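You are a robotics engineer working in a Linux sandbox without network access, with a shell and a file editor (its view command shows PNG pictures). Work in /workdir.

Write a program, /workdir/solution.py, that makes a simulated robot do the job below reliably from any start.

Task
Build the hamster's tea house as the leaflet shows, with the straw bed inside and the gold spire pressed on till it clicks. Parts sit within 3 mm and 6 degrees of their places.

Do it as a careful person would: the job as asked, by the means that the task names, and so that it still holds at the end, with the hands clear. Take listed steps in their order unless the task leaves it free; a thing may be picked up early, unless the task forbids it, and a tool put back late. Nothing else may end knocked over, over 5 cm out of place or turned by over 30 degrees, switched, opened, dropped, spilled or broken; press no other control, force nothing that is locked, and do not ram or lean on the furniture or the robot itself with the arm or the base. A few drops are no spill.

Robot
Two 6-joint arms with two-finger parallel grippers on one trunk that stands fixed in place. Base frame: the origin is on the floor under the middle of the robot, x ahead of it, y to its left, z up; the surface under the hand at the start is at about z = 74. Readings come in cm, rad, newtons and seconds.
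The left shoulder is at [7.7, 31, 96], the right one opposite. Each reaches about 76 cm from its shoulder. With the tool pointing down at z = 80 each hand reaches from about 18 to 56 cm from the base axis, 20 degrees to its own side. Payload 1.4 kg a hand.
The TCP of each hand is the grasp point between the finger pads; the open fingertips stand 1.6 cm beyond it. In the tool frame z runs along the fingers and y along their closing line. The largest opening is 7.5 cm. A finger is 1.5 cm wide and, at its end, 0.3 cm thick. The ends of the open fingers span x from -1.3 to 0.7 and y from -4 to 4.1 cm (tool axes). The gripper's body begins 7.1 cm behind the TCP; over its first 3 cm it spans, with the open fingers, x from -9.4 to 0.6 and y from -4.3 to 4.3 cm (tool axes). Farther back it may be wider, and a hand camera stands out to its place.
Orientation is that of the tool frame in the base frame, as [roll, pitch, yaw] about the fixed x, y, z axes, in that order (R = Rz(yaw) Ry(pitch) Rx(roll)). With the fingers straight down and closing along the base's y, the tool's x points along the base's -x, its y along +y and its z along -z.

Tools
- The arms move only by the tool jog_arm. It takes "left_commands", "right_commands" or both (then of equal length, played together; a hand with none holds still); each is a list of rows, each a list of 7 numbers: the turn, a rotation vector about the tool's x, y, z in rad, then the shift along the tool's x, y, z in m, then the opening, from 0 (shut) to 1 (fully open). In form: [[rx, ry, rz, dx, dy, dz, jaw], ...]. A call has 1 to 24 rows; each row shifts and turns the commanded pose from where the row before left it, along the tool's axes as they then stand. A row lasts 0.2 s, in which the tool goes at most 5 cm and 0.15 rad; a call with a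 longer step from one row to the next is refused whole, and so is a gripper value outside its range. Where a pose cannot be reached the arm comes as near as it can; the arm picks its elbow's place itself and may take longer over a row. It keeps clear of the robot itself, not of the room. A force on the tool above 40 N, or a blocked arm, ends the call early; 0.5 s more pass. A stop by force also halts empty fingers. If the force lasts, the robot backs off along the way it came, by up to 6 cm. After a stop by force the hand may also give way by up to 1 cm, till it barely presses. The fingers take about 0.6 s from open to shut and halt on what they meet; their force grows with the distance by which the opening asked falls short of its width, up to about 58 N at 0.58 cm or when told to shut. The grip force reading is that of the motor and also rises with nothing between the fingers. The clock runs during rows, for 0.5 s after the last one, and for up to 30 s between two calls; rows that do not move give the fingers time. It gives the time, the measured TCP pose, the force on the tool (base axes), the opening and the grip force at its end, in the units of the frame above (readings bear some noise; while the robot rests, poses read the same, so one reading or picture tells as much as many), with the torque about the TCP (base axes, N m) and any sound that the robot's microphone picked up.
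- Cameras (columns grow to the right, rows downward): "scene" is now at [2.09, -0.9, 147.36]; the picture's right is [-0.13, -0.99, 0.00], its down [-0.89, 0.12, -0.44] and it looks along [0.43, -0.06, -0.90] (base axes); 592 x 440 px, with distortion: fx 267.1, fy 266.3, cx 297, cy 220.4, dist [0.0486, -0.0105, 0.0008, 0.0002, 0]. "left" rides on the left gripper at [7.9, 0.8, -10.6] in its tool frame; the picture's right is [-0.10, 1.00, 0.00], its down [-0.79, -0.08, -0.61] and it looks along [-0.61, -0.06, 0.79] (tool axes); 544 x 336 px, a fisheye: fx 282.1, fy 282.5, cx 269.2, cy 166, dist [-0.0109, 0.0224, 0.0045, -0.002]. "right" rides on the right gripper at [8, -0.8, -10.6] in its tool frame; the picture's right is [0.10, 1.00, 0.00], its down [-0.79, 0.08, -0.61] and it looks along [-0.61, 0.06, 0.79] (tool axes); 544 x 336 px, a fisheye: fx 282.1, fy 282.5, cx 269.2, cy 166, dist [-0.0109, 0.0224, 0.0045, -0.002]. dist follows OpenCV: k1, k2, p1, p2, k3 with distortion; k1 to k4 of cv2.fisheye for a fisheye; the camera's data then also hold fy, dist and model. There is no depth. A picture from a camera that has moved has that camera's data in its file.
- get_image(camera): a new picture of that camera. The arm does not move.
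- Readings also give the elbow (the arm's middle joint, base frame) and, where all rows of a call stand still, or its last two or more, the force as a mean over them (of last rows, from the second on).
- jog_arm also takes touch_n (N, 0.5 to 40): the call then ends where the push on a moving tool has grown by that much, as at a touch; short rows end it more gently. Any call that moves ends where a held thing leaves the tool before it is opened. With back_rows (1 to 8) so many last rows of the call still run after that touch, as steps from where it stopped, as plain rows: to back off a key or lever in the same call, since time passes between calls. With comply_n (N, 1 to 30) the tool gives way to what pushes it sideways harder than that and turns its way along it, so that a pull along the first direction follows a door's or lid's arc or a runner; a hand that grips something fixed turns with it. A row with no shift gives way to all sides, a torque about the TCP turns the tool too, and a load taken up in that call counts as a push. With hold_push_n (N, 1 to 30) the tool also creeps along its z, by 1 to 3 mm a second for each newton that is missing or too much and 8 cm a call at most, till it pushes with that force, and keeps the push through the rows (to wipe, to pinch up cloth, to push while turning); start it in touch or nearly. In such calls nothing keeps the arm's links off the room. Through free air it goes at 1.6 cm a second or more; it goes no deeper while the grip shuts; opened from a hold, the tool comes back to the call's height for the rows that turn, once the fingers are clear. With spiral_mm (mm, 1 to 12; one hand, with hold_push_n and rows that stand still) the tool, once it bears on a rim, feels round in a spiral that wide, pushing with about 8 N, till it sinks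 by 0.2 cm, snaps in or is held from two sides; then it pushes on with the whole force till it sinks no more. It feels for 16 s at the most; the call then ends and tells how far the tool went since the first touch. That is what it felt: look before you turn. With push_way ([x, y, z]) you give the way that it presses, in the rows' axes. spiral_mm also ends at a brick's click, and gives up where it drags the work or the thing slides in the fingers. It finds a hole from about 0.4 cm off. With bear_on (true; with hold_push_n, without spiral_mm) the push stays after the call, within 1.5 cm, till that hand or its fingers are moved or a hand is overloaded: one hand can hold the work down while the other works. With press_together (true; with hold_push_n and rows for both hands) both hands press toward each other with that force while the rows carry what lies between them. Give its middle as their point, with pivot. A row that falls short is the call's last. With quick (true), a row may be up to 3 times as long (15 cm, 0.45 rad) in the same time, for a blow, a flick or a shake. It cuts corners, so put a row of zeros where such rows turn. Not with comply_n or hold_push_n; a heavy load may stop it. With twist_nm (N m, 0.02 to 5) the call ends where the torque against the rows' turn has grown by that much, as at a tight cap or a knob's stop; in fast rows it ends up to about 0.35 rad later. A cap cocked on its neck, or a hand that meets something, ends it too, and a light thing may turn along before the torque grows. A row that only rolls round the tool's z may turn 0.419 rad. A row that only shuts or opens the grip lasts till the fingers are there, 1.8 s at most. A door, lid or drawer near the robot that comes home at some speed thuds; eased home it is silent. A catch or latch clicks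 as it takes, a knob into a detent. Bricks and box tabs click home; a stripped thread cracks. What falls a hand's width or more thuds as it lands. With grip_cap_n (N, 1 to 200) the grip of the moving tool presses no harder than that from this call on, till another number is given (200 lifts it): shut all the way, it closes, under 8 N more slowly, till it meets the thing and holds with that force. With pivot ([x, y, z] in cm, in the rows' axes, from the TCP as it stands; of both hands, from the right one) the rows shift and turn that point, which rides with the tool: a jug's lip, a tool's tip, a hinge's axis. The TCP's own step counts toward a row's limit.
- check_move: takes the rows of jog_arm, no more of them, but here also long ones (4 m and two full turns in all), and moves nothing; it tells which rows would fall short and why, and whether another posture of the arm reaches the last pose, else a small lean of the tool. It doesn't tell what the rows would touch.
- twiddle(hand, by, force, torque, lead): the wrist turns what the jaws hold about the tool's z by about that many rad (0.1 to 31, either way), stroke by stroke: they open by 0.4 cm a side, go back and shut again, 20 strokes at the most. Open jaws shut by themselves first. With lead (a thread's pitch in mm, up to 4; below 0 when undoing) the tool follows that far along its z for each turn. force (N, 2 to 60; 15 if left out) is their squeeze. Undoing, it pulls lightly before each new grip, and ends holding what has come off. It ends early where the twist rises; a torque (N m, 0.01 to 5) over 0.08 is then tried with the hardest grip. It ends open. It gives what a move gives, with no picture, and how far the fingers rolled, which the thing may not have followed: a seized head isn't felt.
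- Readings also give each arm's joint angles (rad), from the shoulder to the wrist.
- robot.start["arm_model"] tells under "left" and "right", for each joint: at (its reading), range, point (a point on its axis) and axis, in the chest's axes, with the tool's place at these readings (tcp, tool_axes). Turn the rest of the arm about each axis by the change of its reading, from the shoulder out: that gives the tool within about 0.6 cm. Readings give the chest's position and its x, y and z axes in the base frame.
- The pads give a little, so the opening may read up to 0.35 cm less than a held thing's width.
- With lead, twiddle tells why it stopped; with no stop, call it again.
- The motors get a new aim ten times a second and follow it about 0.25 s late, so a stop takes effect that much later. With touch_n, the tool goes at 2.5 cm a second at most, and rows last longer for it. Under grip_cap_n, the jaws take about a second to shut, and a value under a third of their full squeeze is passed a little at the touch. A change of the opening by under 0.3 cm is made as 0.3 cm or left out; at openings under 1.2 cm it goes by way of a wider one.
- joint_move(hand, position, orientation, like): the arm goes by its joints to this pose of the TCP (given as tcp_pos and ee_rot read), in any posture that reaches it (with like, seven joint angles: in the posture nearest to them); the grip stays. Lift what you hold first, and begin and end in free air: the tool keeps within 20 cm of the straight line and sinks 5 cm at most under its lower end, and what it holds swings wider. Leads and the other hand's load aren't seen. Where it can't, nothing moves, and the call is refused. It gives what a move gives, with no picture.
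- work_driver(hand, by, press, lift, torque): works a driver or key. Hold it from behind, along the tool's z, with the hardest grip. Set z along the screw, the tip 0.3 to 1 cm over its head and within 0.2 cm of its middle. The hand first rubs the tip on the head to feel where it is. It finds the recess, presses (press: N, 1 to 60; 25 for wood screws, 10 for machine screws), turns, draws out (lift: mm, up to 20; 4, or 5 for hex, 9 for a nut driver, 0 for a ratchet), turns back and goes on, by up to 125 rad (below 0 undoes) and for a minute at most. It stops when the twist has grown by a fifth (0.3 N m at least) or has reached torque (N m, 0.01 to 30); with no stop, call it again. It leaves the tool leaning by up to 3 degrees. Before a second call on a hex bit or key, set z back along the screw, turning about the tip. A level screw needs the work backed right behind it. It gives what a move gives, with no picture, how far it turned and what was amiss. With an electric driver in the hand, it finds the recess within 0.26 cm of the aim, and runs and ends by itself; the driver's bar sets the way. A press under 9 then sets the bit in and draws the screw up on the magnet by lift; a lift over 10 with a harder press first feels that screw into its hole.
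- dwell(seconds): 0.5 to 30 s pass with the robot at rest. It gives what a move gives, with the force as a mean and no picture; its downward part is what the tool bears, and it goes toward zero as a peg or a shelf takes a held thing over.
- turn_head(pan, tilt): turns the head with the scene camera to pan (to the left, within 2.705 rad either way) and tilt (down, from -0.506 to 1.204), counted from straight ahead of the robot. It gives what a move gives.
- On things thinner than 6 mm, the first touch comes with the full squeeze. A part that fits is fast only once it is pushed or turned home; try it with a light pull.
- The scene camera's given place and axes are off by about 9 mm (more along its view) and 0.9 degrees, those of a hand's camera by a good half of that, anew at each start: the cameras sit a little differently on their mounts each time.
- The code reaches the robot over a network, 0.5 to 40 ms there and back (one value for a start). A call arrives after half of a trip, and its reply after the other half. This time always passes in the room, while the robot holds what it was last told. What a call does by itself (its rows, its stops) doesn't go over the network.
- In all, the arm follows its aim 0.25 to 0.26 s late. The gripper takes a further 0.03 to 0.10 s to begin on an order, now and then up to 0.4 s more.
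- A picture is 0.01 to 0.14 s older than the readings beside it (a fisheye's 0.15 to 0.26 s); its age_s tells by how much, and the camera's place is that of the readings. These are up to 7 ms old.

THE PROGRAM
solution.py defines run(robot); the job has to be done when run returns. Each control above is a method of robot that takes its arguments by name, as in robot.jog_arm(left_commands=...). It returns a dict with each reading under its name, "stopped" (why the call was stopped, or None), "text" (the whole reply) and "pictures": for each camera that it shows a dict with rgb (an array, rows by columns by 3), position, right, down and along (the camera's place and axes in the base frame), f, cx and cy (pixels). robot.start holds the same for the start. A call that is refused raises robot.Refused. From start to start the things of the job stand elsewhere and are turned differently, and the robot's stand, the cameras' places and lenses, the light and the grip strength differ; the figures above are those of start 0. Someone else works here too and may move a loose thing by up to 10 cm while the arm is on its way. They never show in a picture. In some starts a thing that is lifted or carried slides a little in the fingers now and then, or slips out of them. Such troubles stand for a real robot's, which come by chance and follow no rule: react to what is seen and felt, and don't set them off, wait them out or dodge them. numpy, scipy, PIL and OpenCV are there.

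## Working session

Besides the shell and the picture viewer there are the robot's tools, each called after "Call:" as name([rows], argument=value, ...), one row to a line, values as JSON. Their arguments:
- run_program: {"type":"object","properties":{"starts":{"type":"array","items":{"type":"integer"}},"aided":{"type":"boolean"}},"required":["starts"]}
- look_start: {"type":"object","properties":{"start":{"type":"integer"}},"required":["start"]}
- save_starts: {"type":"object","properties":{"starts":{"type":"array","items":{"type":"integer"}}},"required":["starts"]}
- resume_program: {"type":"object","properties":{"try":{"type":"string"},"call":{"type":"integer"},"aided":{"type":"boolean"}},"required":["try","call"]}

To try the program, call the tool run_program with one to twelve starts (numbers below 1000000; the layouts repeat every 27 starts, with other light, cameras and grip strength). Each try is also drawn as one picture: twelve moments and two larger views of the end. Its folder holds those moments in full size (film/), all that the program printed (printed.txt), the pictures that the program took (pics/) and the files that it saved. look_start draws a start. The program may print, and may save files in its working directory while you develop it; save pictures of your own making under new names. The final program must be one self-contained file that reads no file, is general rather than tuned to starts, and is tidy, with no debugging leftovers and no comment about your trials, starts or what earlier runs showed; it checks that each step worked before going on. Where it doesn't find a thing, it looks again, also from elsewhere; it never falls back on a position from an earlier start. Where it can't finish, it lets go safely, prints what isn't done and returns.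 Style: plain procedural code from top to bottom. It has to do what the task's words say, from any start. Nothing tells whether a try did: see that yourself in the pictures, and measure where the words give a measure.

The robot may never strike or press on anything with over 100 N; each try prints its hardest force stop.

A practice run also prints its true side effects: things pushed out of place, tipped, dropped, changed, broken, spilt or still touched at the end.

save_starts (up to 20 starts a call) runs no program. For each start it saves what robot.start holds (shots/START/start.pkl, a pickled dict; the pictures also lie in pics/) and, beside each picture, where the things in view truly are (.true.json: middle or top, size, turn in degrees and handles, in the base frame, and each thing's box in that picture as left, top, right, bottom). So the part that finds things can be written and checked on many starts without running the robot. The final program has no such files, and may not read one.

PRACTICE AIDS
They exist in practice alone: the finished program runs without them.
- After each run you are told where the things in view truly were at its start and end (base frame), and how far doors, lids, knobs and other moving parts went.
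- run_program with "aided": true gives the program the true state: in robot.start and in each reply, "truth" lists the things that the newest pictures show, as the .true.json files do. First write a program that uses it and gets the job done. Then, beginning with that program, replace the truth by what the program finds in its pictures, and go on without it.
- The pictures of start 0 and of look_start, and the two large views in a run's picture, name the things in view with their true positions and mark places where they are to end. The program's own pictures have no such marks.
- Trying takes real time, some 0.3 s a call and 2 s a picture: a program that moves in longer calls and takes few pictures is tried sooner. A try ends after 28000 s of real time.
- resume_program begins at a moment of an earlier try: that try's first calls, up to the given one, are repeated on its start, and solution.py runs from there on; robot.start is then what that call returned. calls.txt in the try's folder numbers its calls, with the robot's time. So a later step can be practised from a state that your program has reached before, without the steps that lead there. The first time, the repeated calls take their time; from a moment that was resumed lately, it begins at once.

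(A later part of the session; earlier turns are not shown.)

```bash
cd /workdir && cat src/p5_plan.py
```

```text
# ---------------------------------------------------------------- keeping clear

def balls(arm, q):
    """Middles and radii of balls that cover the arm and its camera; the last four cover the hand."""
    shoulder, elbow, pitch_joint, yaw_joint, t, wrist, R = links(q + bending(q, arm['fault']))
    middles = [*np.linspace(shoulder, elbow, 4), *np.linspace(elbow, pitch_joint, 5)[1:], yaw_joint,
               yaw_joint + 6.5 * wrist[:, 0], t + R @ (arm['eye']['t'] + [0.7, 0, -0.9]), t + R @ [3.5, 0, -12.3],
               *(t + np.array([[-4.4, 0, -12], [-4, 0, -6.5], [-1.5, 0, -3], [0, 0, 0]]) @ R.T)]
    radii = [4.5] * 8 + [4, 4, 2, 1.5, 4, 7, 5, 4]
    return np.array(middles) + arm['foot'] + arm['fault'][6:9], np.array(radii)


def hand_points(arm, q, opening):
    """Balls on the hand (of no size) and round the arm: middles, radii and the berth that each should be given."""
    finger = FINGER_SKIN + opening / 2 * Y
    points = np.vstack([finger, finger * [1, -1, 1], PALM_SKIN])
    R, t = tool_pose(arm, q)
    middles, radii = (values[4:-4] for values in balls(arm, q))
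    return (np.vstack([points @ R.T + t, middles]), np.r_[np.zeros(len(points)), radii],
            np.r_[np.clip(0.22 - 0.07 * points[:, 2], 0, 0.7), np.full(len(radii), 0.7)])


def clearance(points, radii, things):
    """How far each ball stays from the things, up to 3 cm."""
    gaps = np.full(len(points), 3.0)
    for thing in things:
        (R, t), model = world(thing), thing['model']
        local = R.T @ points.T - (t @ R)[:, None]
        near = np.maximum(model['lo'].min(0)[:, None] - local, local - model['hi'].max(0)[:, None]).max(0) < radii + gaps
        if near.any():
            gaps[near] = np.minimum(gaps[near], outside(model, local.T[near]) - radii[near])
    return gaps


def arms_apart(arm, q, other_q=None):
    (a, ra), (b, rb) = balls(arm, q), balls(other(arm), other(arm)['q'] if other_q is None else other_q)
    return (cdist(a, b) - ra[:, None] - rb).min()


def obstacles(*but):
    return [thing for thing in S['things'] + S['room'] if not any(thing is b for b in but)]


def trunk(arm, q):
    """The robot's own body where the arm believes it to be, at these joint readings."""
    R, t = forward(q)
    return node(*chain(tool_pose(arm, q), undo((R, t + arm['foot']))), TRUNK)


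def room_at(arm, q, opening, things):
    """The clearance of the hand, and of what it holds, from these things."""
    points, radii, berth = hand_points(arm, q, opening)
    radii = radii + berth
    if arm['held'] is not None:
        R, t = chain(tool_pose(arm, q), (arm['held']['R'], arm['held']['t']))
        load = arm['held']['kind']['skin'] @ R.T + t
        points, radii = np.vstack([points, load]), np.r_[radii, np.zeros(len(load))]
    return min(clearance(points, radii, things).min(), 2 + clearance(points, radii, [trunk(arm, q)]).min() * 2)


def paced(path, speed):
    """Spreads rows over a path of joint readings, `speed` cm to a row and slower at both ends."""
    path = np.array(path)
    poses = [forward(q) for q in path]
    lengths = [max(np.linalg.norm(b[1] - a[1]), 30 * np.linalg.norm(rotv(b[0] @ a[0].T)), 1e-6) for a, b in zip(poses, poses[1:])]
    along = np.r_[0, np.cumsum(lengths)]
    marks = [along[-1]]
    while marks[-1] > 0:
        marks.append(marks[-1] - min(speed, 0.5 * len(marks), 0.7 + 0.6 * marks[-1]))
    return [np.array([np.interp(mark, along, column) for column in path.T]) for mark in marks[-2::-1]]


def straight(arm, start, end):
    """Joint readings along the straight line between two poses of the tool."""
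    turn = rotv(end[0] @ start[0].T)
    count = int(np.linalg.norm(end[1] - start[1])) + 2
    return [joints_for(arm, (rotm(turn * k) @ start[0], start[1] + (end[1] - start[1]) * k))[0] for k in np.linspace(0, 1, count)]


def glide(arm, goal, speed):
    if joints_for(arm, goal)[1] < 0:
        raise Trouble('the %s arm is too short' % arm['name'])
    if not follow(arm, paced(straight(arm, world(arm['tool']), goal), speed)):
        raise Trouble('the arm was stopped')


def raised(arm, pose, height):
    """Joint readings from a pose up to a height. Where the arm is too short for that, the tool leans outward."""
    path, lean = [], 0.0
    out = unit((pose[1] - arm['foot'] - arm['fault'][6:9]) * [1, 1, 0])
    for z in np.linspace(pose[1][2], max(height, pose[1][2]), int(max(height - pose[1][2], 0) / 1.5) + 2):
        while True:
            q, spare = joints_for(arm, (rotm(np.cross(out, Z) * lean) @ pose[0], np.r_[pose[1][:2], z]))
            if spare > 0.6 or lean > 0.7 or not path:
                break
            lean += 0.04
        path.append(np.clip(q, Q_LOW + 0.03, Q_HIGH - 0.03))
    return path


def rise(arm, height, speed):
    pose = world(arm['tool'])
    if not follow(arm, paced(raised(arm, pose, pose[1][2] + height), speed)):
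        raise Trouble('the arm was stopped')


def route(arm, goal):
    """A path to the goal: up, across at the least height that clears everything well, and down. None if there is none."""
    start, things = world(arm['tool']), obstacles(arm['held'])
    near = np.linalg.norm(goal[1][:2] - start[1][:2]) < 4 and degrees_between(goal[0][:, 0], start[0][:, 0]) < 20
    things += [] if near else [node(model=LOW_AIR)]
    best, lowest = (-9, None), min(start[1][2], goal[1][2])
    for height in np.arange(lowest, 38, 2.0):
        up, down = raised(arm, start, height), raised(arm, goal, height)[::-1]
        across = list(np.linspace(up[-1], down[0], int(np.abs(down[0] - up[-1]).max() / 0.05) + 2))
        room = 2.0
        for q in across[::-1]:
            room = min(room, room_at(arm, q, max(arm['gap'], 7.5 * arm['jaw']), things))
            if room <= best[0]:
                break
        if room > best[0]:
            best = room, up + across + down
        if room >= 2:
            break
    return best[1] if best[0] > 0.7 else None


LOW_AIR = shape([(box(-22, 22, -55, 50, -2, 3.5), ANY)])  # loose parts may lie anywhere in here


def parked(arm):
    return DOWN, arm['foot'] + arm['fault'][6:9] + [20, 15 * arm['side'], 3]


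def crosses(arm, path):
    """Whether a path comes too near to the other arm."""
    return min(arms_apart(arm, q) for q in path) < min(4, arms_apart(arm, arm['q']) - 0.5)


def travel(arm, goal):
    """Takes the tool to a pose in free air; the other arm makes way if it has to."""
    for _ in range(3):
        path = route(arm, goal)
        if path is None:
            park(arm)
            path = route(arm, goal)
        if path is not None and other(arm)['held'] is None and crosses(arm, path):
            park(other(arm))
        if path is None:
            raise Trouble('there is no free way for the %s hand' % arm['name'])
        if follow(arm, paced(path, 3.5)):
            return anchor(arm)
    arm['barred'].append(goal[1])
    raise Trouble('the %s arm was stopped on its way' % arm['name'])


def park(arm):
    if np.linalg.norm(arm['tool']['t'] - parked(arm)[1]) > 3:
        path = route(arm, parked(arm))
        if path is None or not follow(arm, paced(path, 3.5)):
            raise Trouble('the %s arm cannot withdraw' % arm['name'])


# ---------------------------------------------------------------- choosing grips and viewpoints

HOVER = 2.0  # how high a part is held over the mouth of its seat while the cameras look
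FOLDED = 2.28  # with the elbow bent farther than this, the hand may meet its own arm


def strain(arm, poses, height):
    """How awkward it is for the arm to work at these poses of the tool and at a height over them."""
    q, spare = joints_for(arm, poses)
    spare = np.minimum(spare, joints_for(arm, lifted(poses, height))[1] + 0.35)
    lean = np.degrees(np.arccos(np.clip(-poses[0][..., 2, 2], -1, 1)))
    cost = (np.maximum(lean - 15, 0) / 25) ** 2 + np.maximum(3 - spare, 0) ** 2 / 3 + np.maximum(poses[0][..., 2, 0], -0.2)
    cost += q ** 2 @ [0, 0, 0, 0, 0.1, 0.05] + 20 * np.maximum(q[..., 2] - FOLDED, 0)
    return np.where((spare > 0.9) & (lean < 78), cost, np.inf)


def finger_room(arm, pose, part, width, around):
    """How cramped it is for the hand to come straight down on a part and shut, and the opening that is best for that."""
    path = [joints_for(arm, lifted(pose, height))[0] for height in (0, 1.5, 3, 5)]
    best = np.inf, None
    for slack in (2.2, 1.2, 0.8) + (0.45,) * (part['model'] is SPIRE['model']):
        room, opening = 2.5, min(width + slack, 7.5)
        for q, gap in [(path[0], width + 0.4)] + [(q, opening) for q in path]:
            points, radii, berth = hand_points(arm, q, gap)
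            room = min(room, (clearance(points, radii, around) / berth).min(), 3 * room_at(arm, q, gap, []) - 5)
            if room < 0.45 or clearance(points, radii, [part]).min() < 0.1:
                if gap < opening:
                    return best
                break
        else:
            best = min(best, (0.7 * (2.2 - slack) + 2.5 - room + 6 * max(1 - room, 0), opening))
            if room > 2:
                break
    return best


def scraping(arm, sort, poses, body):
    """A quick test of many holds: no end of cost where the camera or the palm would meet the mat, the table or the robot."""
    corners = np.array([arm['eye']['t'] + [0.7, 0, -0.9], (-9.3, -2.6, -4.5), (-9.3, 2.6, -4.5)]) - (FINGER_END - sort['bites'][-1]) * Z
    points, radii = poses[1][:, None] + corners @ poses[0].transpose(0, 2, 1), np.array([2.3, 0.23, 0.23])
    floor = TABLE_TOP * ((np.abs(points[..., :2]) - MAT).max(2) > radii)
    free = (points[..., 2] - floor > radii).all(1) & (outside(TRUNK, (points[:, 0] - body['t']) @ body['R']) > 2)
    return np.where(free, 0, np.inf)


def grip_options(part, seats):
    """Each way (cost, arm, number of the hold, seat) to hold the part such that an arm reaches it and one of the seats."""
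    sort, options = part['kind'], []
    turns, points, _, dislikes = sort['holds']
    poses = chain(world(part), (turns, points))
    for arm in part.get('arms', free_arms()):
        body = trunk(arm, arm['q'])
        first = strain(arm, poses, 4) + scraping(arm, sort, poses, body) + dislikes
        for failed, R in part['failures']:
            first += 2 * (failed is arm) * ((poses[0] * R).sum((1, 2)) > 2.8)
        numbers = np.flatnonzero(first < np.inf)
        for seat in seats if len(numbers) else ():
            poses_there = chain(seat, (turns[numbers], points[numbers]))
            costs = first[numbers] + strain(arm, poses_there, seat[2] + HOVER) + scraping(arm, sort, poses_there, body) + 0.8 * seat[3]
            if sort is SPIRE and seat[2]:
                costs[poses_there[0][:, 2, 2] > -0.76] = np.inf  # too oblique for pressing
            options += [(costs[k], arm, numbers[k], seat) for k in np.flatnonzero(costs < np.inf)]
    return sorted(options, key=lambda option: option[0])


def least_cost(part, seats):
    return min((option[0] for option in grip_options(part, seats)), default=np.inf)


def plan_grip(part, seats, worst, known):
    """The best grip with room for the fingers at both ends: `hold` is the tool's pose in the part's frame.
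    The room that has been worked out for holds of the part as it lies is kept in `known`."""
    sort, best, around = part['kind'], None, obstacles(part, part.get('for'))
    for cost, arm, number, seat in grip_options(part, seats)[:1500]:
        if cost >= worst:
            break
        R, point, width, _ = (column[number] for column in sort['holds'])
        for bite in sort['bites']:
            hold, key = (R, point - (FINGER_END - bite) * R[:, 2]), (arm['name'], number, bite)
            if key not in known:
                known[key] = finger_room(arm, chain(world(part), hold), part, width, around)
            total = cost + known[key][0] + 1.5 * (1 - bite / sort['bites'][0])
            if total < worst:
                total += 0.6 * finger_room(arm, chain(seat, hold), node(*seat[:2], sort['model']), width, around)[0]
            if total < worst:
                worst = total
                best = dict(arm=arm, hold=hold, point=point, width=width, opening=known[key][1], seat=seat, cost=total)
    return best


def seats_at(sort, pose, depth, drop=0.0):
    """A seat is a pose to let the part go in, how deep it has gone in by then, and how far it has yet to slide down.
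    These are all that look alike."""
    return [(pose[0] @ rz(2 * np.pi * k / sort['turns']), pose[1] + drop * Z, depth - drop, drop) for k in range(sort['turns'])]


def any_grip(part, worst=np.inf):
    """The best grip on a part as it lies, wherever it is to go."""
    return plan_grip(part, seats_at(part['kind'], world(part), 0)[:1], worst, {})


def pointing_down(closing):
    return np.array([np.cross(closing, -Z), closing, -Z]).T


def bearings(part):
    """How the fingertips can bear on a part to draw it clear: their place, their opening, the tool's turns and the way to go.
    They go astride a spire that lies too near an edge, and behind a bed that leans over the mat's."""
    R, t = world(part)
    found = []
    if part['kind'] is SPIRE and R[2, 2] < 0.5:
        body, across = SPIRE['skin'] @ R.T + t, unit(np.cross(R[:, 2], Z))
        ways = [way for way in (across, -across) if t[2] < 0 or (np.abs(t + 4 * way)[:2] < MAT).all()] or [across]
        way = max(ways, key=lambda way: clearance(body + way + 2 * Z, 2 + 0 * body[:, 0], obstacles(part)).sum())
        turns = [rotm(lean * across) @ pointing_down(side * across) for side in SIGNS for lean in (0, -0.2, 0.2)]
        for opening in (1.1, 0.7):
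            height = body[:, 2].min() + 0.65 + np.sqrt(0.75 ** 2 - (opening / 2) ** 2)
            found.append((np.r_[(t + 0.65 * R[:, 2])[:2], height], opening, turns, way))
    if part['kind'] is BED and R[2, 2] < 0.98:
        uphill = unit(R[:, 2] * [-1, -1, 0])
        turns = [ry(lean) @ pointing_down(rz(k * np.pi / 12)[0]) for k in range(24) for lean in np.arange(0, 0.6, 0.05)]
        for side in [2.2 * s * R[:, 0] for s in SIGNS] + [2.8 * s * R[:, 1] for s in SIGNS]:
            inward = unit(side * [-1, -1, 0])
            for run_up in (1.7, 2.0) if inward @ uphill > 0.45 else ():
                tips = t + 0.3 * R[:, 2] + side - run_up * inward + 0.6 * unit(uphill - (inward @ uphill) * inward)
                found.append((tips, 0.4, turns, inward * (run_up - 0.8 + 1.4 / (inward @ uphill)) + (0.3 - tips[2]) * Z))
    return found


def drawn(pose, way):
    """The tool's pose when its fingertips have gone this way, by a swing under the palm."""
    R = rotm(np.cross(way, Z) / 10) @ pose[0]
    return R, pose[1] + way + FINGER_END * (pose[0] - R)[:, 2]


def plan_draw(part):
    """The easiest of the bearings that leaves the hand room all the way, or None."""
    def fits(arm, path, things):
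        least = 0.5 if part['kind'] is BED else 2 if opening > 1 else 0.1
        return all((clearance(points, radii, things) / berth).min() > least and room_at(arm, q, opening, []) > 2
                   for q in path for points, radii, berth in [hand_points(arm, q, opening)])

    for tips, opening, turns, way in bearings(part):
        options = [(strain(arm, (R, tips), 4) + 100 * (1 + R[2, 2]), arm, (R, tips - FINGER_END * R[:, 2]))
                   for arm in free_arms() for R in turns]
        for cost, arm, pose in sorted((option for option in options if option[0] < np.inf), key=lambda option: option[0]):
            if (fits(arm, straight(arm, pose, lifted(pose, 4)), obstacles() if part['kind'] is BED else obstacles(part))
                    and fits(arm, straight(arm, pose, drawn(pose, way)), obstacles(part))):
                return dict(arm=arm, hold=chain(undo(world(part)), pose), opening=opening, way=way, cost=cost, seat=world(part))
    return None


def on_mat(sort, R, spot):
    """The pose of a part that is turned so and touches the mat, with its middle over a spot."""
    t = spot - R @ sort['middle']
    return R, t - (sort['model']['points'] @ R[2] + t[2]).min() * Z


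def remoteness(spot):
    """How far a spot lies from the handiest places on the mat, in front and to both sides of the house."""
    return abs(abs(spot[1]) - 14) + 0.5 * abs(spot[0] + 6)


def stations(part):
    """Where a part can be set down to be gripped anew: the pose that it then has, and the seats that lead to it."""
    sort, found = part['kind'], []
    others = [thing for thing in S['things'] if thing is not part and thing['parent'] is None]
    for R, t in sort['holders']:
        if clearance(sort['skin'] + t, 0 * sort['skin'][:, 0], others[2:]).min() > 0.3:
            found.append(((R, t), seats_at(sort, (R, t), 1.0)))
    if found and world(part)[0][2, 2] > 0.9:
        return found
    under, disc = ground(np.zeros(3), 42, others), lathe(*[(r, 0) for r in np.linspace(0.3, sort['radius'] + 0.7, 8)], n=32)
    spots = [np.array([x, y, 0.0]) for x in np.arange(-12, 13, 4) for y in np.arange(-36, 37, 4)]
    spots = [spot for spot in spots if np.abs(under(np.clip(spot + disc, -42, 42))).max() < 0.1]
    for number, spot in enumerate(sorted(spots, key=remoteness)):
        for face, turns in sort['rests'][:2]:
            for yaw in np.arange(0, 2 * np.pi / turns - 0.01, np.pi / 4) if face is UPRIGHT or number < 8 or number % 4 == 0 else ():
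                pose = on_mat(sort, rz(yaw) @ face, spot)
                seats = seats_at(sort, pose, 0)
                for tilt in (-sort['rocks'], sort['rocks']) if face is UPRIGHT and sort['rocks'] else ():
                    seats += [(*on_mat(sort, seat[0] @ ry(tilt), spot), 0, 0) for seat in seats[:sort['turns']]]
                found.append((pose, seats))
    return found


def plan_move(part, seats, stops, places):
    """The first grip of the easiest way to one of the seats, with so many stops at most to grip the part anew.
    The stations are kept in `places`, each with the least that it can cost to go on from there with no stop."""
    known = {}
    best = plan_grip(part, seats, np.inf, known) if stops == 0 else plan_move(part, seats, stops - 1, places)
    if stops == 0 or (not any_grip(part) if best is None else best['cost'] < 6 or stops > 1):
        return best
    for pose, leading in [] if places else stations(part):
        there = dict(part, R=pose[0], t=pose[1], failures=[], **{'for': part})
        if np.abs(difference(pose, world(part))).max() > 0.3:
            places.append((there, leading, least_cost(there, seats)))
    ways = [(least_cost(part, leading) + (stops > 1 or onward) + 0.1 * remoteness(there['t']), there, leading)
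            for there, leading, onward in places if (onward == np.inf) == (stops > 1)]
    for least, there, leading in sorted(ways, key=lambda way: way[0])[:40]:
        worst = np.inf if best is None else best['cost'] - 3
        first = plan_grip(part, leading, worst, known) if least < worst else None
        second = first and plan_move(there, seats, stops - 1, places)
        if second and first['cost'] + second['cost'] + 0.1 * remoteness(there['t']) < worst:
            best = dict(first, cost=first['cost'] + second['cost'] + 0.1 * remoteness(there['t']) + 3)
            if stops > 1:
                break
    return best


def looking_at(arm, point, distance, heading, slope):
    """The tool's pose in which its camera sees a point, just clear of the fingertips, from this direction."""
    sight = unit(arm['eye']['R'] @ [0, -0.27, 1])
    R = rz(heading) @ ry(slope - np.arctan2(sight[2], -sight[0])) @ DOWN
    return R, point - R @ (arm['eye']['t'] + distance * sight)


def viewpoint(arm, points, things, distances, slopes, across=None, other_q=None):
    """A pose from which the hand's camera sees the points well, if need be from across another line of sight."""
    middle, here, options = points.mean(0), world(arm['tool']), []
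    for heading in np.radians(np.arange(-135, 136, 15)):
        for slope in np.radians(slopes):
            for distance in distances:
                pose = looking_at(arm, middle, distance, heading, slope)
                q, spare = joints_for(arm, pose)
                if spare > 1.5 and q[2] < FOLDED and (other_q is None or min(arms_apart(arm, q, o) for o in other_q) > 6):
                    cost = 0.02 * distance + 0.05 * q[5] ** 2 + 0.003 * np.linalg.norm(pose[1] - here[1])
                    cost += 0.3 * abs(slope - np.radians(slopes[0]))
                    cost += sum(np.linalg.norm(pose[1] - barred) < 8 for barred in arm['barred'])
                    cost += 0 if across is None else np.cos(heading - np.arctan2(across[1], across[0])) ** 2
                    options.append((cost, pose, q))
    best, least = None, np.inf
    for cost, pose, q in sorted(options, key=lambda option: option[0]):
        if cost >= least:
            break
        eye = pose[1] + pose[0] @ arm['eye']['t']
        distance = np.linalg.norm(points - eye, axis=1)
        cost += 1.5 * np.mean(cast(things, eye, (points - eye) / distance[:, None])[0] < distance - 0.5)
        if cost < least and room_at(arm, q, 7.5, obstacles() + [node(model=LOW_AIR)]) > 2.2:
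            path = [] if other_q is None else route(arm, pose)
            if other_q is None or path is not None and not crosses(arm, path):
                best, least = pose, cost
    return best
```

```bash
cd /workdir && cat src/p6_see.py
```

```text
# ---------------------------------------------------------------- looking

MAT_COLOUR = np.array([82, 105, 85.0])


def make_view(picture, camera, parent):
    """A picture on a camera's node, scaled so that the lit mat has its usual colour."""
    rgb = picture['rgb'].astype(np.float32)
    soft = cv2.GaussianBlur(rgb, (0, 0), 1.5)[::2, ::2].reshape(-1, 3)
    warm, blue = np.log((soft[:, [0, 2]] + 8) / (soft[:, [1]] + 8)).T
    mat = soft[(warm < -0.1) & (np.abs(blue + 0.2) < 0.25) & (soft[:, 1] > 28)]
    if len(mat) > 600:
        S['gain'][camera] = MAT_COLOUR / np.median(mat[mat[:, 1] >= np.median(mat[:, 1])], axis=0)
    rgb *= S['gain'].get(camera, 1)
    lens, maps = {key: picture.get(key) for key in ('f', 'fy', 'cx', 'cy', 'dist', 'model')}, colour_maps(rgb)
    if S['parts']['spire'][0]['parent'] is not None:  # the spire mirrors the fingers that hold it
        maps[GOLD] = np.maximum(maps[GOLD], maps[HAND])
    return dict(node(parent=parent), lens=lens, rgb=rgb, maps=maps)


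def take_view(camera, parent):
    return make_view(S['robot'].get_image(camera=camera)['pictures'][camera], camera, parent)


def sights():
    """All that can be seen or can hide something."""
    return S['things'] + S['room'][:1] + [piece for arm in S['arms'] for piece in arm['fingers'] + arm['body']]


def landmarks():
    return [thing for thing in S['things'] if thing['fixed']]


def share_met(lines, things, wanted):
    """The share of these things' outlines that lay on edges of the pictures."""
    if lines is None:
        return 0.0
    numbers = [k for k, thing in enumerate(things) if any(thing is w for w in wanted)]
    mine = np.isin(lines['number'], numbers) & lines['clear']
    return lines['met'][mine].sum() / (mine.sum() + 3)


def calibrate(arm, views):
    """Finds how the camera sits on its hand, from the fingers' outlines. Tells how well they fit."""
    eye, pieces = arm['eye'], arm['fingers'] + arm['body']
    R, t, best = eye['R'], eye['t'], (-1, None)
    for offset in [(0, 0, 0)] + [(x, y, z) for x, y in ((0, 0), (0, 0.6), (0, -0.6), (0.6, 0), (-0.6, 0)) for z in (0.9, -0.9)]:
        eye['R'], eye['t'] = R, t + R @ offset
        loosen(eye, leeway(0.45, 0.6), eye['t'])
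        lines = fit([(view, pieces, arm['fingers']) for view in views], [eye], 24)
        share = share_met(lines, pieces, pieces)
        log('mount', arm['name'], offset, share, eye['t'] - t, rotv(eye['R'] @ R.T) * 57)  #D
        if share > best[0]:
            best = share, dict(eye)
        if share > 0.78:
            break
    eye.update(best[1])
    snap(views, lines, 'mount')  #D
    return best[0]


def fit_widening(mover, views, wanted, spread, pivot, reach, spacing, widths=(1, 1.6, 2.5, 4)):
    """Moves a thing, or a camera's carrier, till the wanted things fit the pictures, searching wider while they fit poorly."""
    things, start, best = sights(), (mover['R'], mover['t']), (-1, None)
    for wider in widths:
        mover['R'], mover['t'] = start
        loosen(mover, wider * spread, pivot)
        share = share_met(fit([(view, things, wanted) for view in views], [mover], min(int(wider * reach), 70), spacing), things, wanted)
        log('    widen', len(wanted), wider, reach, share, mover['step'])  #D
        if share > best[0] + 0.07:
            best = share, dict(mover)
        if share > 0.6:
            break
    mover.update(best[1])
    return best[0]


def find_board(picture):
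    """The board's pose in the robot's frame, from a picture of the scene camera, whose node is put in place too."""
    camera = S['scene']
    camera['R'], camera['t'] = read = camera_pose(picture)
    view = make_view(picture, 'scene', camera)
    flat = np.stack(np.meshgrid(np.arange(0, 100, 0.5), np.arange(-90, 90, 0.5), [MAT_HEIGHT]), -1)[:, :, 0]
    most = 0
    for yaw in np.radians(np.arange(-20, 21, 2)):
        pixels = project(view, flat @ rz(yaw).T)
        green = lookup(view['maps'][GREEN], pixels) * inside(view, pixels)
        green = cv2.GaussianBlur(cv2.blur(green, (int(4 * MAT[0]), int(4 * MAT[1]))), (0, 0), 2)
        if green.max() > most:
            most, board = green.max(), (rz(yaw), rz(yaw) @ flat.reshape(-1, 3)[green.argmax()])
    if most < 0.2:
        return None
    camera['R'], camera['t'] = chain(undo(board), read)
    share = fit_widening(camera, [view], landmarks(), leeway(1.2, 1.2), np.zeros(3), 8, 5)
    log('board', most, share, show(board))  #D
    R, t = chain(read, undo(world(camera)))
    sight = t - read[1]
    return (rz(rotv(R)[2]), t + sight * (MAT_HEIGHT - t[2]) / sight[2]) if share > 0.35 else None


def scene_view():
    view = take_view('scene', S['scene'])
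    fit([(view, sights(), landmarks())], [loosen(S['scene'], leeway(0.1, 0.1), np.zeros(3))], 4)
    return view


def find_leaflet(view):
    """Notes the space to keep out of behind the mat: the leaflet's if that shows, else all where it might stand."""
    leaflet = node(t=(19.5, 0, TABLE_TOP), model=LEAFLET)
    things = sights() + [leaflet]
    lines = fit([(view, things, [leaflet])], [loosen(leaflet, leeway((3, 5, 0.01), (0.1, 0.1, 8)), leaflet['t'])], 40, 3)
    log('leaflet', share_met(lines, things, [leaflet]), show(world(leaflet)))  #D
    if share_met(lines, things, [leaflet]) > 0.35:
        S['room'].append(node(*world(leaflet), leaflet_space(22.5)))
        S['backdrop'].append(leaflet)
    else:
        S['room'].append(node(t=(15.5, 0, TABLE_TOP), model=leaflet_space(36)))


def hand_view(arm):
    """A picture from a hand at rest, with the hand fitted to the landmarks."""
    view = take_view(arm['name'], arm['eye'])
    spread = np.linalg.cholesky(uncertainty(arm)[2])
    blur = view['lens']['f'] * (np.linalg.norm(spread[:3]) / 25 + np.linalg.norm(spread[3:]))
    view['share'] = fit_widening(arm['tool'], [view], landmarks(), spread, arm['tool']['t'], np.clip(1.5 * blur, 8, 50), 5)
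    return view


def look(arms, part=None, spread=None, pivot=None, reach=12):
    """Finds where these hands truly are, and fits a part within its spread. Gives the views and how well the part fits."""
    rest(arms[0], 3)
    views, things, share = [hand_view(arm) for arm in arms], sights(), 0.0
    free, wanted = [arm['tool'] for arm in arms], [mark for mark in landmarks() if mark is not part]
    if part is not None:
        fit_widening(part, views, [part], spread, pivot, reach, 3, (1, 2.5))
        free, wanted = free + [part], wanted + [part]
    lines = fit([(view, things, wanted) for view in views], free, 4, 3.5)
    snap(views, lines)  #D
    if part is not None:
        share = share_met(lines, things, [part])
    log('look', [(a['name'], round(v['share'], 2), difference(world(a['tool']), tool_pose(a, a['q'])) * [1, 1, 1, 57, 57, 57]) for a, v in zip(arms, views)])  #D
    if part is not None: log('  part', part['kind']['name'], share, part['prior'][3] @ part['step'] * [1, 1, 1, 57, 57, 57], show(world(part)))  #D
    for arm, view in zip(arms, views):
        if view['share'] > 0.3:
            learn(arm)
    return views, share


# ---------------------------------------------------------------- finding loose parts

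def middle_of(part):
    R, t = world(part)
    return t + R @ part['kind']['middle']


def ground(centre, radius, things):
    """A function that gives the height of the surface under points near the centre."""
    steps = np.arange(-radius, radius + 0.2, 0.2)
    eye = np.r_[centre[:2], 600]
    rays = np.stack(np.meshgrid(steps, steps, [-600], indexing='ij'), -1).reshape(-1, 3)
    rays /= np.linalg.norm(rays, axis=1)[:, None]
    heights = np.maximum(600 + cast(things, eye, rays)[0] * rays[:, 2], TABLE_TOP).reshape(len(steps), -1)
    return lambda points: heights[tuple(np.clip(np.round((points[:, :2] - centre[:2] + radius) / 0.2), 0, len(steps) - 1).astype(int).T)]


def stray_colour(view, sort, things):
    """A map of the pixels in the part's own colour that no known thing accounts for."""
    own = view['maps'][sort['colour']]
    pixels = np.stack(np.meshgrid(np.arange(0, own.shape[1], 2), np.arange(0, own.shape[0], 2)), -1)
    colour = cast(things + S['backdrop'], world(view)[1], rays_of(view, pixels.reshape(-1, 2)))[1].reshape(pixels.shape[:2])
    alike = [sort['colour'], HAND, WHITE] + [STRAW] * (sort is SPIRE)
    known = cv2.dilate(np.isin(colour, alike).astype(np.uint8), np.ones((3, 3), np.uint8))
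    return own * (1 - cv2.resize(known, own.shape[::-1], interpolation=cv2.INTER_NEAREST))


def likely_places(view, sort, stray, count):
    """Places on the table where the stray colour gathers in a patch of the part's size."""
    flat = np.stack(np.meshgrid(np.arange(-21, 24, 0.25), np.arange(-56, 52, 0.25), [0.5 * sort['middle'][2]]), -1)[:, :, 0]
    pixels = project(view, flat)
    plan = lookup(stray, pixels) * inside(view, pixels, 0)
    size = sort['radius'] / 0.25
    patch = cv2.GaussianBlur(plan, (0, 0), 0.4 * size) - 0.7 * cv2.GaussianBlur(plan, (0, 0), size)
    places = []
    while len(places) < count and patch.max() > 0.04:
        places.append(flat.reshape(-1, 3)[patch.argmax()])
        patch[np.linalg.norm(flat - places[-1], axis=2) < 1.2 * sort['radius']] = 0
    return places


def patch_of(view, sort, stray, place, things):
    """A grid of pixels round a place, with their rays, their colours and how far known things let them see."""
    eye = world(view)[1]
    half = 1.5 * sort['radius'] * view['lens']['f'] / np.linalg.norm(place - eye)
    pixels = project(view, place) + np.stack(np.meshgrid(*[np.linspace(-half, half, 30)] * 2), -1)
    rays, seen = rays_of(view, pixels.reshape(-1, 2)), inside(view, pixels, 0).ravel()
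    return dict(eye=eye, rays=rays[seen], far=cast(things, eye, rays[seen])[0], stray=lookup(stray, pixels).ravel()[seen],
                maps=np.array([lookup(one, pixels).ravel()[seen] for one in view['maps']]))


def overlap(patch, part):
    """How well the part's colours cover those of a patch (0 to 1), and the shift that would centre them."""
    far, colour, _, _ = cast([part], patch['eye'], patch['rays'])
    shown = far < patch['far'] + 0.3
    tinted = np.flatnonzero(shown & (colour != ANY))
    own = shown & (colour == part['kind']['colour'])
    if not own.any() or patch['stray'].sum() < 1:
        return 0.0, np.zeros(3)
    rays = np.array([patch['stray'] @ patch['rays'], patch['rays'][own].sum(0)])
    ends = rays * (middle_of(part) - patch['eye'])[2] / rays[:, 2:]
    return patch['maps'][colour[tinted], tinted].sum() / (len(tinted) + patch['stray'][~own].sum()), ends[0] - ends[1]


def lay(part, R, middle, under, downhill):
    """Lays a part, turned so, on the surface under its middle; over a step it leans till it lies lowest."""
    sort, lowest = part['kind'], np.inf
    for lean in np.arange(0, 0.75 if downhill.any() else 0.01, 0.07):
        leaned = rotm(np.cross(Z, downhill) * lean) @ R
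        points = (sort['sole'] - sort['middle']) @ leaned.T + middle
        rise = (under(points) - points[:, 2]).max()
        if rise < lowest - 0.03:
            lowest, part['R'], part['t'] = rise, leaned, middle - leaned @ sort['middle'] + rise * Z


def resting_spread(part, shift, turn):
    """A part that lies level can only slide and swivel; one that leans over a step is less sure."""
    up = Z @ world(part)[0]
    level = min(abs(degrees_between(up, Z) - degrees_between(Z @ face, Z)) for face, _ in part['kind']['rests']) < 2.5
    return leeway((shift, shift, 0.04 if level else 0.2), (0.7, 0.7, turn) if level else (4, 4, turn))


def guesses(patch, part, place, things):
    """The best matching ways for the part to rest near a place. A spire may lie close beside a step as well as over it."""
    sort, best = part['kind'], []
    under = ground(place, 2 * sort['radius'] + 1, things)
    ring = lathe((0.8 * sort['radius'], 0))
    heights = under(place + ring)
    surfaces = [(under, -unit(heights @ ring) * (np.linalg.norm(heights @ ring) > sort['radius']))]
    if sort is SPIRE and np.ptp(heights) > 0.5:
        surfaces += [(lambda points, z=z: z, np.zeros(3)) for z in (TABLE_TOP, 0) if np.abs(heights - z).min() < 0.1]
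    for surface, downhill in surfaces:
        for face, turns in sort['rests']:
            found = []
            for yaw in np.arange(0, 2 * np.pi / turns - 0.01, np.pi / 12):
                middle = place
                for _ in range(3):
                    lay(part, rz(yaw) @ face, middle, surface, downhill)
                    match, shift = overlap(patch, part)
                    found.append((match, part['R'], part['t']))
                    middle = middle + shift * min(1, 0.5 * sort['radius'] / (np.linalg.norm(shift) + 1e-6))
                found[-3:] = [max(found[-3:], key=lambda guess: guess[0])]
            best += sorted(found, key=lambda guess: -guess[0])[:max(4 // len(sort['rests']), 2)]
    return sorted(best, key=lambda guess: -guess[0])


def find_in(view, part, earlier):
    """Looks for a part all over a picture and leaves it at the best match, or as it was if that is nearly as good.
    Its outline has to fit the earlier views too, if a little to the side. Tells how good the match is (0 to 1)."""
    sort, things = part['kind'], [thing for thing in sights() if thing is not part]
    solid = [thing for thing in S['things'] if thing is not part and thing['parent'] is None]
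    stray, before = stray_colour(view, sort, things), dict(part)
    best, earlier = (0.0, part['R'], part['t']), [loosen(one, leeway(0.5, 0.1), one['t']) for one in earlier]
    for place in likely_places(view, sort, stray, 3):
        patch = patch_of(view, sort, stray, place, things)
        tries = [(overlap(patch, before)[0], *world(before))] + guesses(patch, part, place, solid)
        for number, (first, part['R'], part['t']) in enumerate(tries):
            if first > 0.2 and first > 0.6 * best[0]:
                loosen(part, resting_spread(part, 0.5, 8), middle_of(part))
                for one in earlier:
                    set_step(one, np.zeros(6))
                reach = int(np.clip(view['lens']['f'] / np.linalg.norm(place - patch['eye']), 6, 16))
                lines = fit([(one, things + [part], [part]) for one in (view, *earlier)], [part, *earlier], reach, 2.5)
                merit = (overlap(patch, part)[0] + share_met(lines, things + [part], [part])) / 2
                merit += 0.05 * (number == 0 and not earlier)
                log('    guess', sort['name'], place, first, merit, show(world(part)))  #D
                if merit > best[0]:
                    best = merit, part['R'], part['t']
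    merit, part['R'], part['t'] = best
    if sort is STOREY:  # its ends look alike: the top is where it was before, or else where toppling off the mat takes it
        outward = unit(part['t'] - np.clip(part['t'], (4 - MAT[0], 4 - MAT[1], -9), (MAT[0] - 4, MAT[1] - 4, 9)))
        if part['R'][:, 2] @ (before['R'][:, 2] + 0.5 * outward) < 0:
            part['R'], part['t'] = chain(world(part), (DOWN, 2 * sort['middle']))
    log('find', sort['name'], merit, show(world(part)))  #D
    return merit
```

```bash
cd /workdir && cat src/p7_pick.py src/p8_place.py
```

```text
# ---------------------------------------------------------------- picking up

FULL_GRIP = 200  # the cap that leaves the fingers all their force, as pressing needs


def spot(view, part, least=0.4, earlier=()):
    """Takes a part's place from a picture, if it shows there."""
    before = part['R'], part['t']
    if find_in(view, part, earlier) > least:
        part['fixed'], part['lost'] = False, False
        return True
    part['R'], part['t'] = before
    return False


def eye_on(part, point, slopes, across=None):
    """Brings a free hand to where its camera sees a point. Gives the arm, or None if there is no such place."""
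    for arm in sorted(free_arms(), key=lambda arm: -arm['side'] * point[1]):
        pose = viewpoint(arm, point + lathe((2, 0.5), n=6), obstacles(part), (24, 28, 33), slopes, across)
        if pose is not None and route(arm, pose) is not None:
            travel(arm, pose)
            set_jaws(arm, 7.5)
            return arm
    return None


def view_of(part, point, slopes=(75, 60, 45), across=None):
    """A view of a point of the table, or None. It keeps its place when the hand moves on."""
    arm = eye_on(part, point, slopes, across)
    if arm is None:
        return None
    view = look([arm])[0][0]
    attach(view, None)
    return view


def glance(part, point, again=True):
    """Looks for a part near a point; one that shows only at the picture's side gets a second look."""
    view = view_of(part, point)
    if view is None or not spot(view, part, 0.45):
        return False
    return not again or np.linalg.norm(middle_of(part) - point) < 7 or glance(part, middle_of(part), False)


def size_up(part):
    """Looks at a lying spire from its side and from above: one line of sight does not tell whether its tip is down."""
    views = [view_of(part, middle_of(part), slopes, part['R'][:, 2]) for slopes in ((25, 35, 45), (85, 75, 65))]
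    return None not in views and spot(views[1], part, 0.45, views[:1])


def locate(part):
    """Finds a part anew: the head's camera gives a hint, and the hands' cameras search the table from there."""
    for arm in S['arms']:
        park(arm)
    hint = middle_of(part)
    if spot(scene_view(), part, 0.15) and glance(part, middle_of(part)):
        return
    points = [np.array([x, y, 0.0]) for x in (-12, 11) for y in (-42, -26, -9, 9, 26, 42)]
    for point in [hint * [1, 1, 0]] + sorted(points, key=lambda point: np.linalg.norm(point - hint)):
        if glance(part, point):
            return
    part['lost'] = True
    raise Trouble('the %s is nowhere to be seen' % part['kind']['name'])


def hidden(view, part):
    """Whether other things keep most of a part from a camera."""
    return len(outline(view, sights(), [part])['point']) < 0.25 * len(outline(view, [part], [part])['point'])


def recheck(arm, part, thorough):
    """Looks at a part from the hand over it, and all round it if it is not quite there. Tells whether its place is known."""
    if part['fixed']:
        views, share = look([arm], part, leeway((0.08, 0.15, 0.03), (1, 3, 2)), part['t'] + 0.5 * Z)
        return share > 0.3 or spot(views[0], part)
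    views, share = look([arm], part, resting_spread(part, 0.3, 4), middle_of(part))
    if share > 0.5 and not thorough or hidden(views[0], part):
        return not thorough
    return spot(views[0], part) or share > 0.35


def nearest_turn(part, hold, pose):
    """Renames the part's like sides so that the hold comes nearest to a pose of the tool. Gives the hold's pose."""
    turns = part['kind']['turns']
    part['R'] = max((part['R'] @ rz(2 * np.pi * k / turns) for k in range(turns)), key=lambda R: np.trace(R @ hold[0] @ pose[0].T))
    return chain(world(part), hold)


def lift_neighbour(part, seats):
    """Where a part in its holder is in the way of a loose part, one hand holds it aside. Gives the other hand's grip."""
    waiting = [thing for thing in S['things'][2:] if thing['fixed'] and not thing['built']]
    for neighbour in waiting if not part['fixed'] and len(free_arms()) == 2 else ():
        home = world(neighbour)
        if np.linalg.norm(home[1] - part['t']) < 14:
            neighbour['t'] = home[1] - 50 * Z
            plan, neighbour['t'] = plan_move(part, seats, 1, []), home[1]
            if plan is not None:
                neighbour.update(arms=[other(plan['arm'])], holder=seats_at(neighbour['kind'], home, 1.0))
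                try:
                    park(pick(neighbour, neighbour['holder']))
                finally:
                    del neighbour['arms']
                return plan
    return None


def approach(part, seats):
    """Brings a hand close over the part and looks, till the part lies as the grip was planned for."""
    for attempt in range(6):
        if part['lost'] or not (attempt or part['fixed'] or any_grip(part)):
            locate(part)
        thorough = not size_up(part) if part['kind'] is SPIRE and part['R'][2, 2] < 0.9 else attempt == 0
        plan = plan_move(part, seats, 2, []) or plan_draw(part) or lift_neighbour(part, seats)
        if plan is None:
            part['lost'] = not part['fixed']
            raise Trouble('there is no way to grip the ' + part['kind']['name'])
        arm, planned = plan['arm'], chain(world(part), plan['hold'])
        log('plan', arm['name'], plan['cost'], 'open', plan['opening'], 'lean', degrees_between(planned[0][:, 2], -Z), show(planned), 'to', show(plan['seat']), plan['seat'][2:])  #D
        part['failures'].append((arm, planned[0]))
        set_jaws(arm, plan['opening'])
        travel(arm, lifted(planned, 4))
        for close in (False, True):
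            part['lost'] = not recheck(arm, part, thorough and not close)
            pose = nearest_turn(part, plan['hold'], planned)
            moved = difference(pose, planned, FINGER_END * Z)
            if part['lost'] or np.linalg.norm(moved[:3]) > 0.7 or np.linalg.norm(moved[3:]) > 0.15:
                break
            if close:
                return plan
            glide(arm, lifted(pose, 1.8), 1.0)
        if attempt == 0 or not part['lost']:
            part['failures'].pop()
    raise Trouble('the %s does not lie still' % part['kind']['name'])


def grasp(part, plan):
    """Goes down on the part and shuts the fingers, which square it up between them."""
    arm, goal = plan['arm'], chain(world(part), plan['hold'])
    trim(arm, lifted(goal, 1.5), FINGER_END * Z, (0.15, 0.5, 2, 2))
    glide(arm, lifted(goal, 0.4), 0.7)
    trim(arm, goal, FINGER_END * Z, (0.1, 0.1, 1.5, 1.5))
    log('grasp miss', difference(goal, world(arm['tool']), FINGER_END * Z))  #D
    arm['width'] = plan['width']
    set_jaws(arm, 0, grip_cap_n=20 if part['kind'] is BED else FULL_GRIP if part['kind'] is SPIRE and plan['seat'][2] else 35)
    log('gap', arm['gap'], 'force', S['reply'][arm['name'] + '_grip_force'])  #D
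    if not holding(arm):
        raise Trouble('the fingers have missed the ' + part['kind']['name'])
    part['from'] = (*world(part), part['fixed'])
    attach(part, arm['tool'])
    point = part['R'] @ plan['point'] + part['t']
    part['R'] = rotm(np.cross(part['R'] @ plan['hold'][0][:, 1], Y)) @ part['R']
    part['t'] = point * [1, 0, 1] - part['R'] @ plan['point']
    arm['held'], arm['bound'], part['fixed'] = part, plan['seat'], False


def draw_out(part, plan):
    """Sets the fingertips to a part and draws it a little way."""
    arm, pose, tips = plan['arm'], chain(world(part), plan['hold']), FINGER_END * Z
    trim(arm, lifted(pose, 1.2), tips, (0.07, 0.2, 2, 2))
    trim(arm, lifted(pose, 0.7), tips, (0.1, 0.1, 2, 2))
    trim(arm, lifted(pose, 0.3), tips, (0.07, 0.07, 2, 2))
    trim(arm, pose, tips, (0.12, 0.05, 3, 3), 5)
    log('astride', difference(pose, world(arm['tool']), tips), S['reply'][arm['name'] + '_contact_force'])  #D
    S['robot'].get_image(camera=arm['name'])  #D
    for share in np.linspace(0, 1, 7)[1:] ** 1.5:
        trim(arm, drawn(pose, share * plan['way']), tips, (0.08 + 0.15 * share, 0.08, 3, 3), 4)
        log('drawn', difference(pose, world(arm['tool']), tips), S['reply'][arm['name'] + '_contact_force'])  #D
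        S['robot'].get_image(camera=arm['name'])  #D
    rest(arm)
    rise(arm, 4, 0.5)
    part['t'], part['failures'] = part['t'] + 0.7 * plan['way'], []
    part['lost'] = not recheck(arm, part, True)


def pick(part, seats):
    """Takes a part up. Gives the arm, which is bound for one of the seats or for a place on the way."""
    for _ in range(4):
        plan = approach(part, seats)
        if 'way' not in plan:
            grasp(part, plan)
            rise(plan['arm'], 3.5, 0.5)
            return plan['arm']
        draw_out(part, plan)
    raise Trouble('the %s cannot be drawn clear' % part['kind']['name'])


# ---------------------------------------------------------------- putting in place

SHOULDER = np.eye(6)[1]
STIFFNESS = np.array([80, 80, 80, 10, 10, 10]) * 100.0  # N cm per rad


def over(arm, seat, height=0.0):
    """The tool's pose that has the held part at this height over the seat."""
    return chain(lifted(seat, height), undo((arm['held']['R'], arm['held']['t'])))


def lead_point(arm):
    """The point of the held part that meets the seat first, in the tool's frame."""
    return arm['held']['R'] @ arm['held']['kind']['entry'] + arm['held']['t']


def height_over(arm, seat):
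    return -difference(over(arm, seat), world(arm['tool']), lead_point(arm))[2]


def seat_for(arm, seats):
    """The seat that is easiest to reach with the part as it is held, or None."""
    part = arm['held']
    costs = [strain(arm, over(arm, seat), seat[2] + HOVER) + 0.8 * seat[3] for seat in seats]
    for k in np.argsort(costs)[:40]:
        there = node(*seats[k][:2], part['model'])
        if costs[k] < np.inf and finger_room(arm, over(arm, seats[k]), there, arm['width'], obstacles(part))[0] < np.inf:
            return seats[k]
    return None


def watch(arm, seat):
    """Brings the other hand to where its camera sees the held part go into the seat, across the holder's own view."""
    part, watcher = arm['held'], other(arm)
    sort = part['kind']
    if watcher['held'] is not None:
        return [arm]
    poses = [over(arm, seat, height) for height in (0, seat[2] + HOVER)]
    entry = seat[1] + sort['entry'] + seat[2] * Z
    points = entry + np.array([[x, y, z] for x in SIGNS for y in SIGNS for z in (0.3, 1.5)]) * [sort['span'], sort['span'], 1]
    pose = viewpoint(watcher, points, obstacles(part) + arm['fingers'] + arm['body'], (24, 28, 33, 39, 46, 53),
                     (35, 25, 45, 55, 15, 5), entry - world(arm['eye'])[1], [joints_for(arm, pose)[0] for pose in poses])
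    log('watch', pose and show(pose))  #D
    if pose is None:
        return [arm]
    travel(watcher, pose)
    if watcher['gap'] < 6:
        set_jaws(watcher, 7.5)
    return [arm, watcher]


def look_at_load(arms, scale):
    """Finds how the part sits between the pads, where it may have slid or swivelled."""
    part = arms[0]['held']
    spread = leeway((0.2, 0.04, 0.2), (0.8, 2 if part['kind'] is SPIRE else 4, 3 if part['kind'] is TOP_ROOF else 0.8))
    return look(arms, part, scale * spread, Z, 4 + 8 * scale)[0]


def on_arc(arm, seat, height):
    """The tool's pose at a height over a seat's mouth, on the arc by which the shoulder alone lowers the part into it."""
    q = joints_for(arm, over(arm, seat, seat[2] - 0.05))[0]
    rate = difference(tool_pose(arm, q + 1e-3 * SHOULDER), tool_pose(arm, q), lead_point(arm))[2] * 1e3
    return tool_pose(arm, q + (height + 0.05) / rate * SHOULDER)


def line_up(arms, seat, height, coarse):
    """Brings the held part to a height over its seat's mouth, as the cameras see it."""
    arm = arms[0]
    slack = np.array([0.09 if coarse else 0.06, 0.2, 1.0, np.clip(4 / arm['held']['kind']['span'], 0.6, 2)])
    for turn in range(6):
        goal, point = over(arm, seat, seat[2] + height) if coarse else on_arc(arm, seat, height), lead_point(arm)
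        log('line up', coarse, turn, difference(goal, world(arm['tool']), point) * [1, 1, 1, 57, 57, 57])  #D
        if turn and not joint_step(arm, goal, point, 1.5 * slack).any():
            return
        if joints_for(arm, over(arm, seat, seat[2] + height))[1] < 0.2:
            raise Trouble('the seat is out of reach with this grip')
        if turn == 0 and height_over(arm, seat) > seat[2] + height + 1:
            glide(arm, lifted(goal, 0.3), 0.8)
        trim(arm, goal, point, slack * [1, 1, 1.3, 1] if turn else slack * [1.6, 1, 0.7, 1])
        look_at_load(arms, 0.4)
    if np.linalg.norm(difference(goal, world(arm['tool']), lead_point(arm))[:2]) > 0.4:
        raise Trouble('the %s cannot be lined up' % arm['held']['kind']['name'])


def lower(arm, seat):
    """Lets the held part down, by small taps till it has entered the seat or they fail, and then with a light push.
    Gives the height at which it has come to rest."""
    point, stick = lead_point(arm), arm['stick'].copy()
    stalled, least = 0, np.inf
    while stalled < 9:
        height = height_over(arm, seat)
        stalled, least = stalled + 1 if height > least - 0.03 else 0, min(least, height)
        log('  lower', height, difference(over(arm, seat), world(arm['tool']), point) * [1, 1, 1, 57, 57, 57], 'F', S['reply'][arm['name'] + '_contact_force'])  #D
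        if height < 0.03:
            break
        if height > seat[2] - 0.25:
            step = joint_step(arm, on_arc(arm, seat, height - seat[2] - 0.14), point, (0.09, 0.05, 2, 2))
            if stalled < 4:
                tap(arm, step)
            else:
                nudge(arm, step + 0.004 * SHOULDER, 2.0)
        else:
            goal = over(arm, seat, max(height - (0.35 if height > seat[2] - 0.8 or height < 1 else 0.8), -0.15))
            nudge(arm, joint_step(arm, goal, point, (0.15, 0.1, 1.5, 1.5)), 2.0)
    arm['stick'] = stick
    return height


def clicked():
    return 'snap' in S['heard'] or 'click' in S['heard']


def unhand(arm):
    """Opens the fingers where they are."""
    part, arm['held'] = arm['held'], None
    rest(arm)
    if part is not None:
        attach(part, None)
    set_jaws(arm, max(arm['gap'], arm['width']) + 1.2)


def grip_firmly(arm):
    """Grips a part that stands in its seat anew, if the hold is weak or so low that the fingers would bear on its base."""
    part = arm['held']
    R, t = world(part)
    lowest = ((hand_points(arm, arm['q'], arm['gap'])[0] - t) @ R[:, 2]).min()
    log('lowest', lowest, S['reply'][arm['name'] + '_grip_force'])  #D
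    if lowest < 0.2 or S['reply'][arm['name'] + '_grip_force'] < 42:
        unhand(arm)
        trim(arm, lifted(world(arm['tool']), max(0.55 - lowest, 0)), FINGER_END * Z, (0.08, 0.1, 2, 2))
        attach(part, arm['tool'])
        arm['held'] = part
        set_jaws(arm, 0, grip_cap_n=FULL_GRIP)
        log('gap', arm['gap'], 'force', S['reply'][arm['name'] + '_grip_force'])  #D


def press(arm, seat):
    """Pushes the held part straight down, harder and harder, till it clicks or more gives way than the arm's own play."""
    part = arm['held']
    stood = world(part)
    grip_firmly(arm)
    for force in range(4, 36, 2):
        give = -force * joint_slopes(arm, lead_point(arm))[2] / STIFFNESS
        if (clicked() or height_over(arm, seat) < -0.7 - 0.04 * force
                or not command(arm, [arm['q'] + give + np.clip(give, -FRICTION, FRICTION)] * 2)):
            break
        log('  press', force, height_over(arm, seat), difference(over(arm, seat), world(arm['tool']), lead_point(arm)) * [1, 1, 1, 57, 57, 57], 'F', S['reply'][arm['name'] + '_contact_force'], clicked())  #D
    rest(arm)
    if height_over(arm, seat) < 0:
        part['R'], part['t'] = chain(undo(world(arm['tool'])), (stood[0], np.r_[stood[1][:2], seat[1][2]]))


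def insert(arms, seat):
    """Lines the held part up and lowers it. Where it catches on the rim, it is lifted and tried a little to the side."""
    arm, S['heard'], mouth = arms[0], '', seat[2]
    pins = arm['held']['kind']['pins'] * (mouth > 1)
    for aside in [np.zeros(3)] * 2 + list(lathe((0.08, 0), n=6)[[0, 3, 1, 4, 2, 5]]):
        aimed = (seat[0], seat[1] + aside, mouth, seat[3])
        if pins:
            line_up(arms, aimed, pins + 0.4, True)
        line_up(arms, aimed, 0.45, False)
        lower(arm, aimed)
        look_at_load(arms, 0.4)
        height = height_over(arm, seat)
        log('lowered', height, difference(seat, world(arm['held'])) * [1, 1, 1, 57, 57, 57])  #D
        for _ in range(2 if arm['held']['kind'] is SPIRE and height < seat[2] - 0.12 else 0):
            if not clicked():
                press(arm, seat)
        if clicked() if arm['held']['kind'] is SPIRE else height < np.interp(seat[2], (0.3, 1, 7), (0.18, 0.35, 0.7)):
            return
        mouth = np.clip(height, seat[2], seat[2] + 0.3)
        rise(arm, max(mouth + pins + 1 - height, 0.5), 0.5)
        anchor(arm)
        look_at_load(arms, 1)
    raise Trouble('the %s does not go in' % arm['held']['kind']['name'])


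def let_go(arm):
    unhand(arm)
    rise(arm, 4, 0.8)


def set_down(arm, seat):
    """Puts the held part on the mat."""
    part = arm['held']
    look_at_load([arm], 1)
    glide(arm, over(arm, seat, 0.8), 0.8)
    trim(arm, over(arm, seat, 0.5), lead_point(arm), (0.3, 0.2, 1.5, 3))
    lower(arm, seat)
    let_go(arm)
    if part['R'][2, 2] > 0.9:
        part['R'], part['t'] = on_mat(part['kind'], rotm(np.cross(part['R'][:, 2], Z)) @ part['R'], middle_of(part) * [1, 1, 0])
    if not recheck(arm, part, True):
        raise Trouble('the %s has rolled away' % part['kind']['name'])


def sits(arms, part, seat):
    """Whether the cameras see a part in its place, and not stuck on its way down."""
    home = part['R'], part['t'] = lifted(seat, -seat[3])
    views, share = look(arms, part, leeway(0.1, 1.2), home[1])
    for height in np.arange(seat[3], 0.3, -0.4):
        best, part['R'], part['t'] = dict(part), *lifted(home, height)
        stuck = fit_widening(part, views, [part], leeway(0.12, 1.2), part['t'], 6, 3, (1,))
        log('  stuck at', height, stuck, part['t'][2] - home[1][2])  #D
        if stuck > max(share + 0.1, 0.6):
            share = stuck
        else:
            part.update(best)
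    miss = difference(home, world(part))
    log('placed', share, miss * [1, 1, 1, 57, 57, 57])  #D
    part['fixed'] = share > 0.3
    return share > 0.3 and np.linalg.norm(miss[:3]) < 0.28 and np.degrees(np.linalg.norm(miss[3:])) < 4


def stays(arms, part, seat):
    """Whether a part that has been let go sits in its place, as the hands see it from where they are or from elsewhere."""
    if sits(arms, part, seat):
        return True
    top = seat[1] + (part['model']['hi'][:, 2].max() - seat[3]) * Z
    for slopes in ((50, 40, 60), (25, 35, 15)):
        arm = eye_on(part, top, slopes, seat[0][:, 1])
        if arm is not None and sits([arm], part, seat):
            return True
    return False


def place(arm, seat, base):
    """Takes the held part to a seat, which is on the board or on a base, and sees that it stays there."""
    part = arm['held']
    travel(arm, over(arm, seat, seat[2] + HOVER))
    if not seat[2]:
        return set_down(arm, seat)
    arms = watch(arm, seat)
    views = look_at_load(arms, 1)
    if base is not None:
        on_base = chain(undo(world(base)), seat)
        fit_widening(base, views, [base], leeway((0.1, 0.1, 0.05), (0.5, 0.5, 1)), base['t'], 6, 3, (1,))
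        seat = (*chain(world(base), on_base), *seat[2:])
    try:
        insert(arms, seat)
    except Trouble:
        if holding(arm):  # otherwise the part may yet have dropped into its seat
            raise
    let_go(arm)
    if not stays(arms, part, seat):
        raise Trouble('the %s has not stayed in its place' % part['kind']['name'])
    if part['kind'] is SPIRE and not clicked():
        raise Trouble('the spire has not clicked')
```

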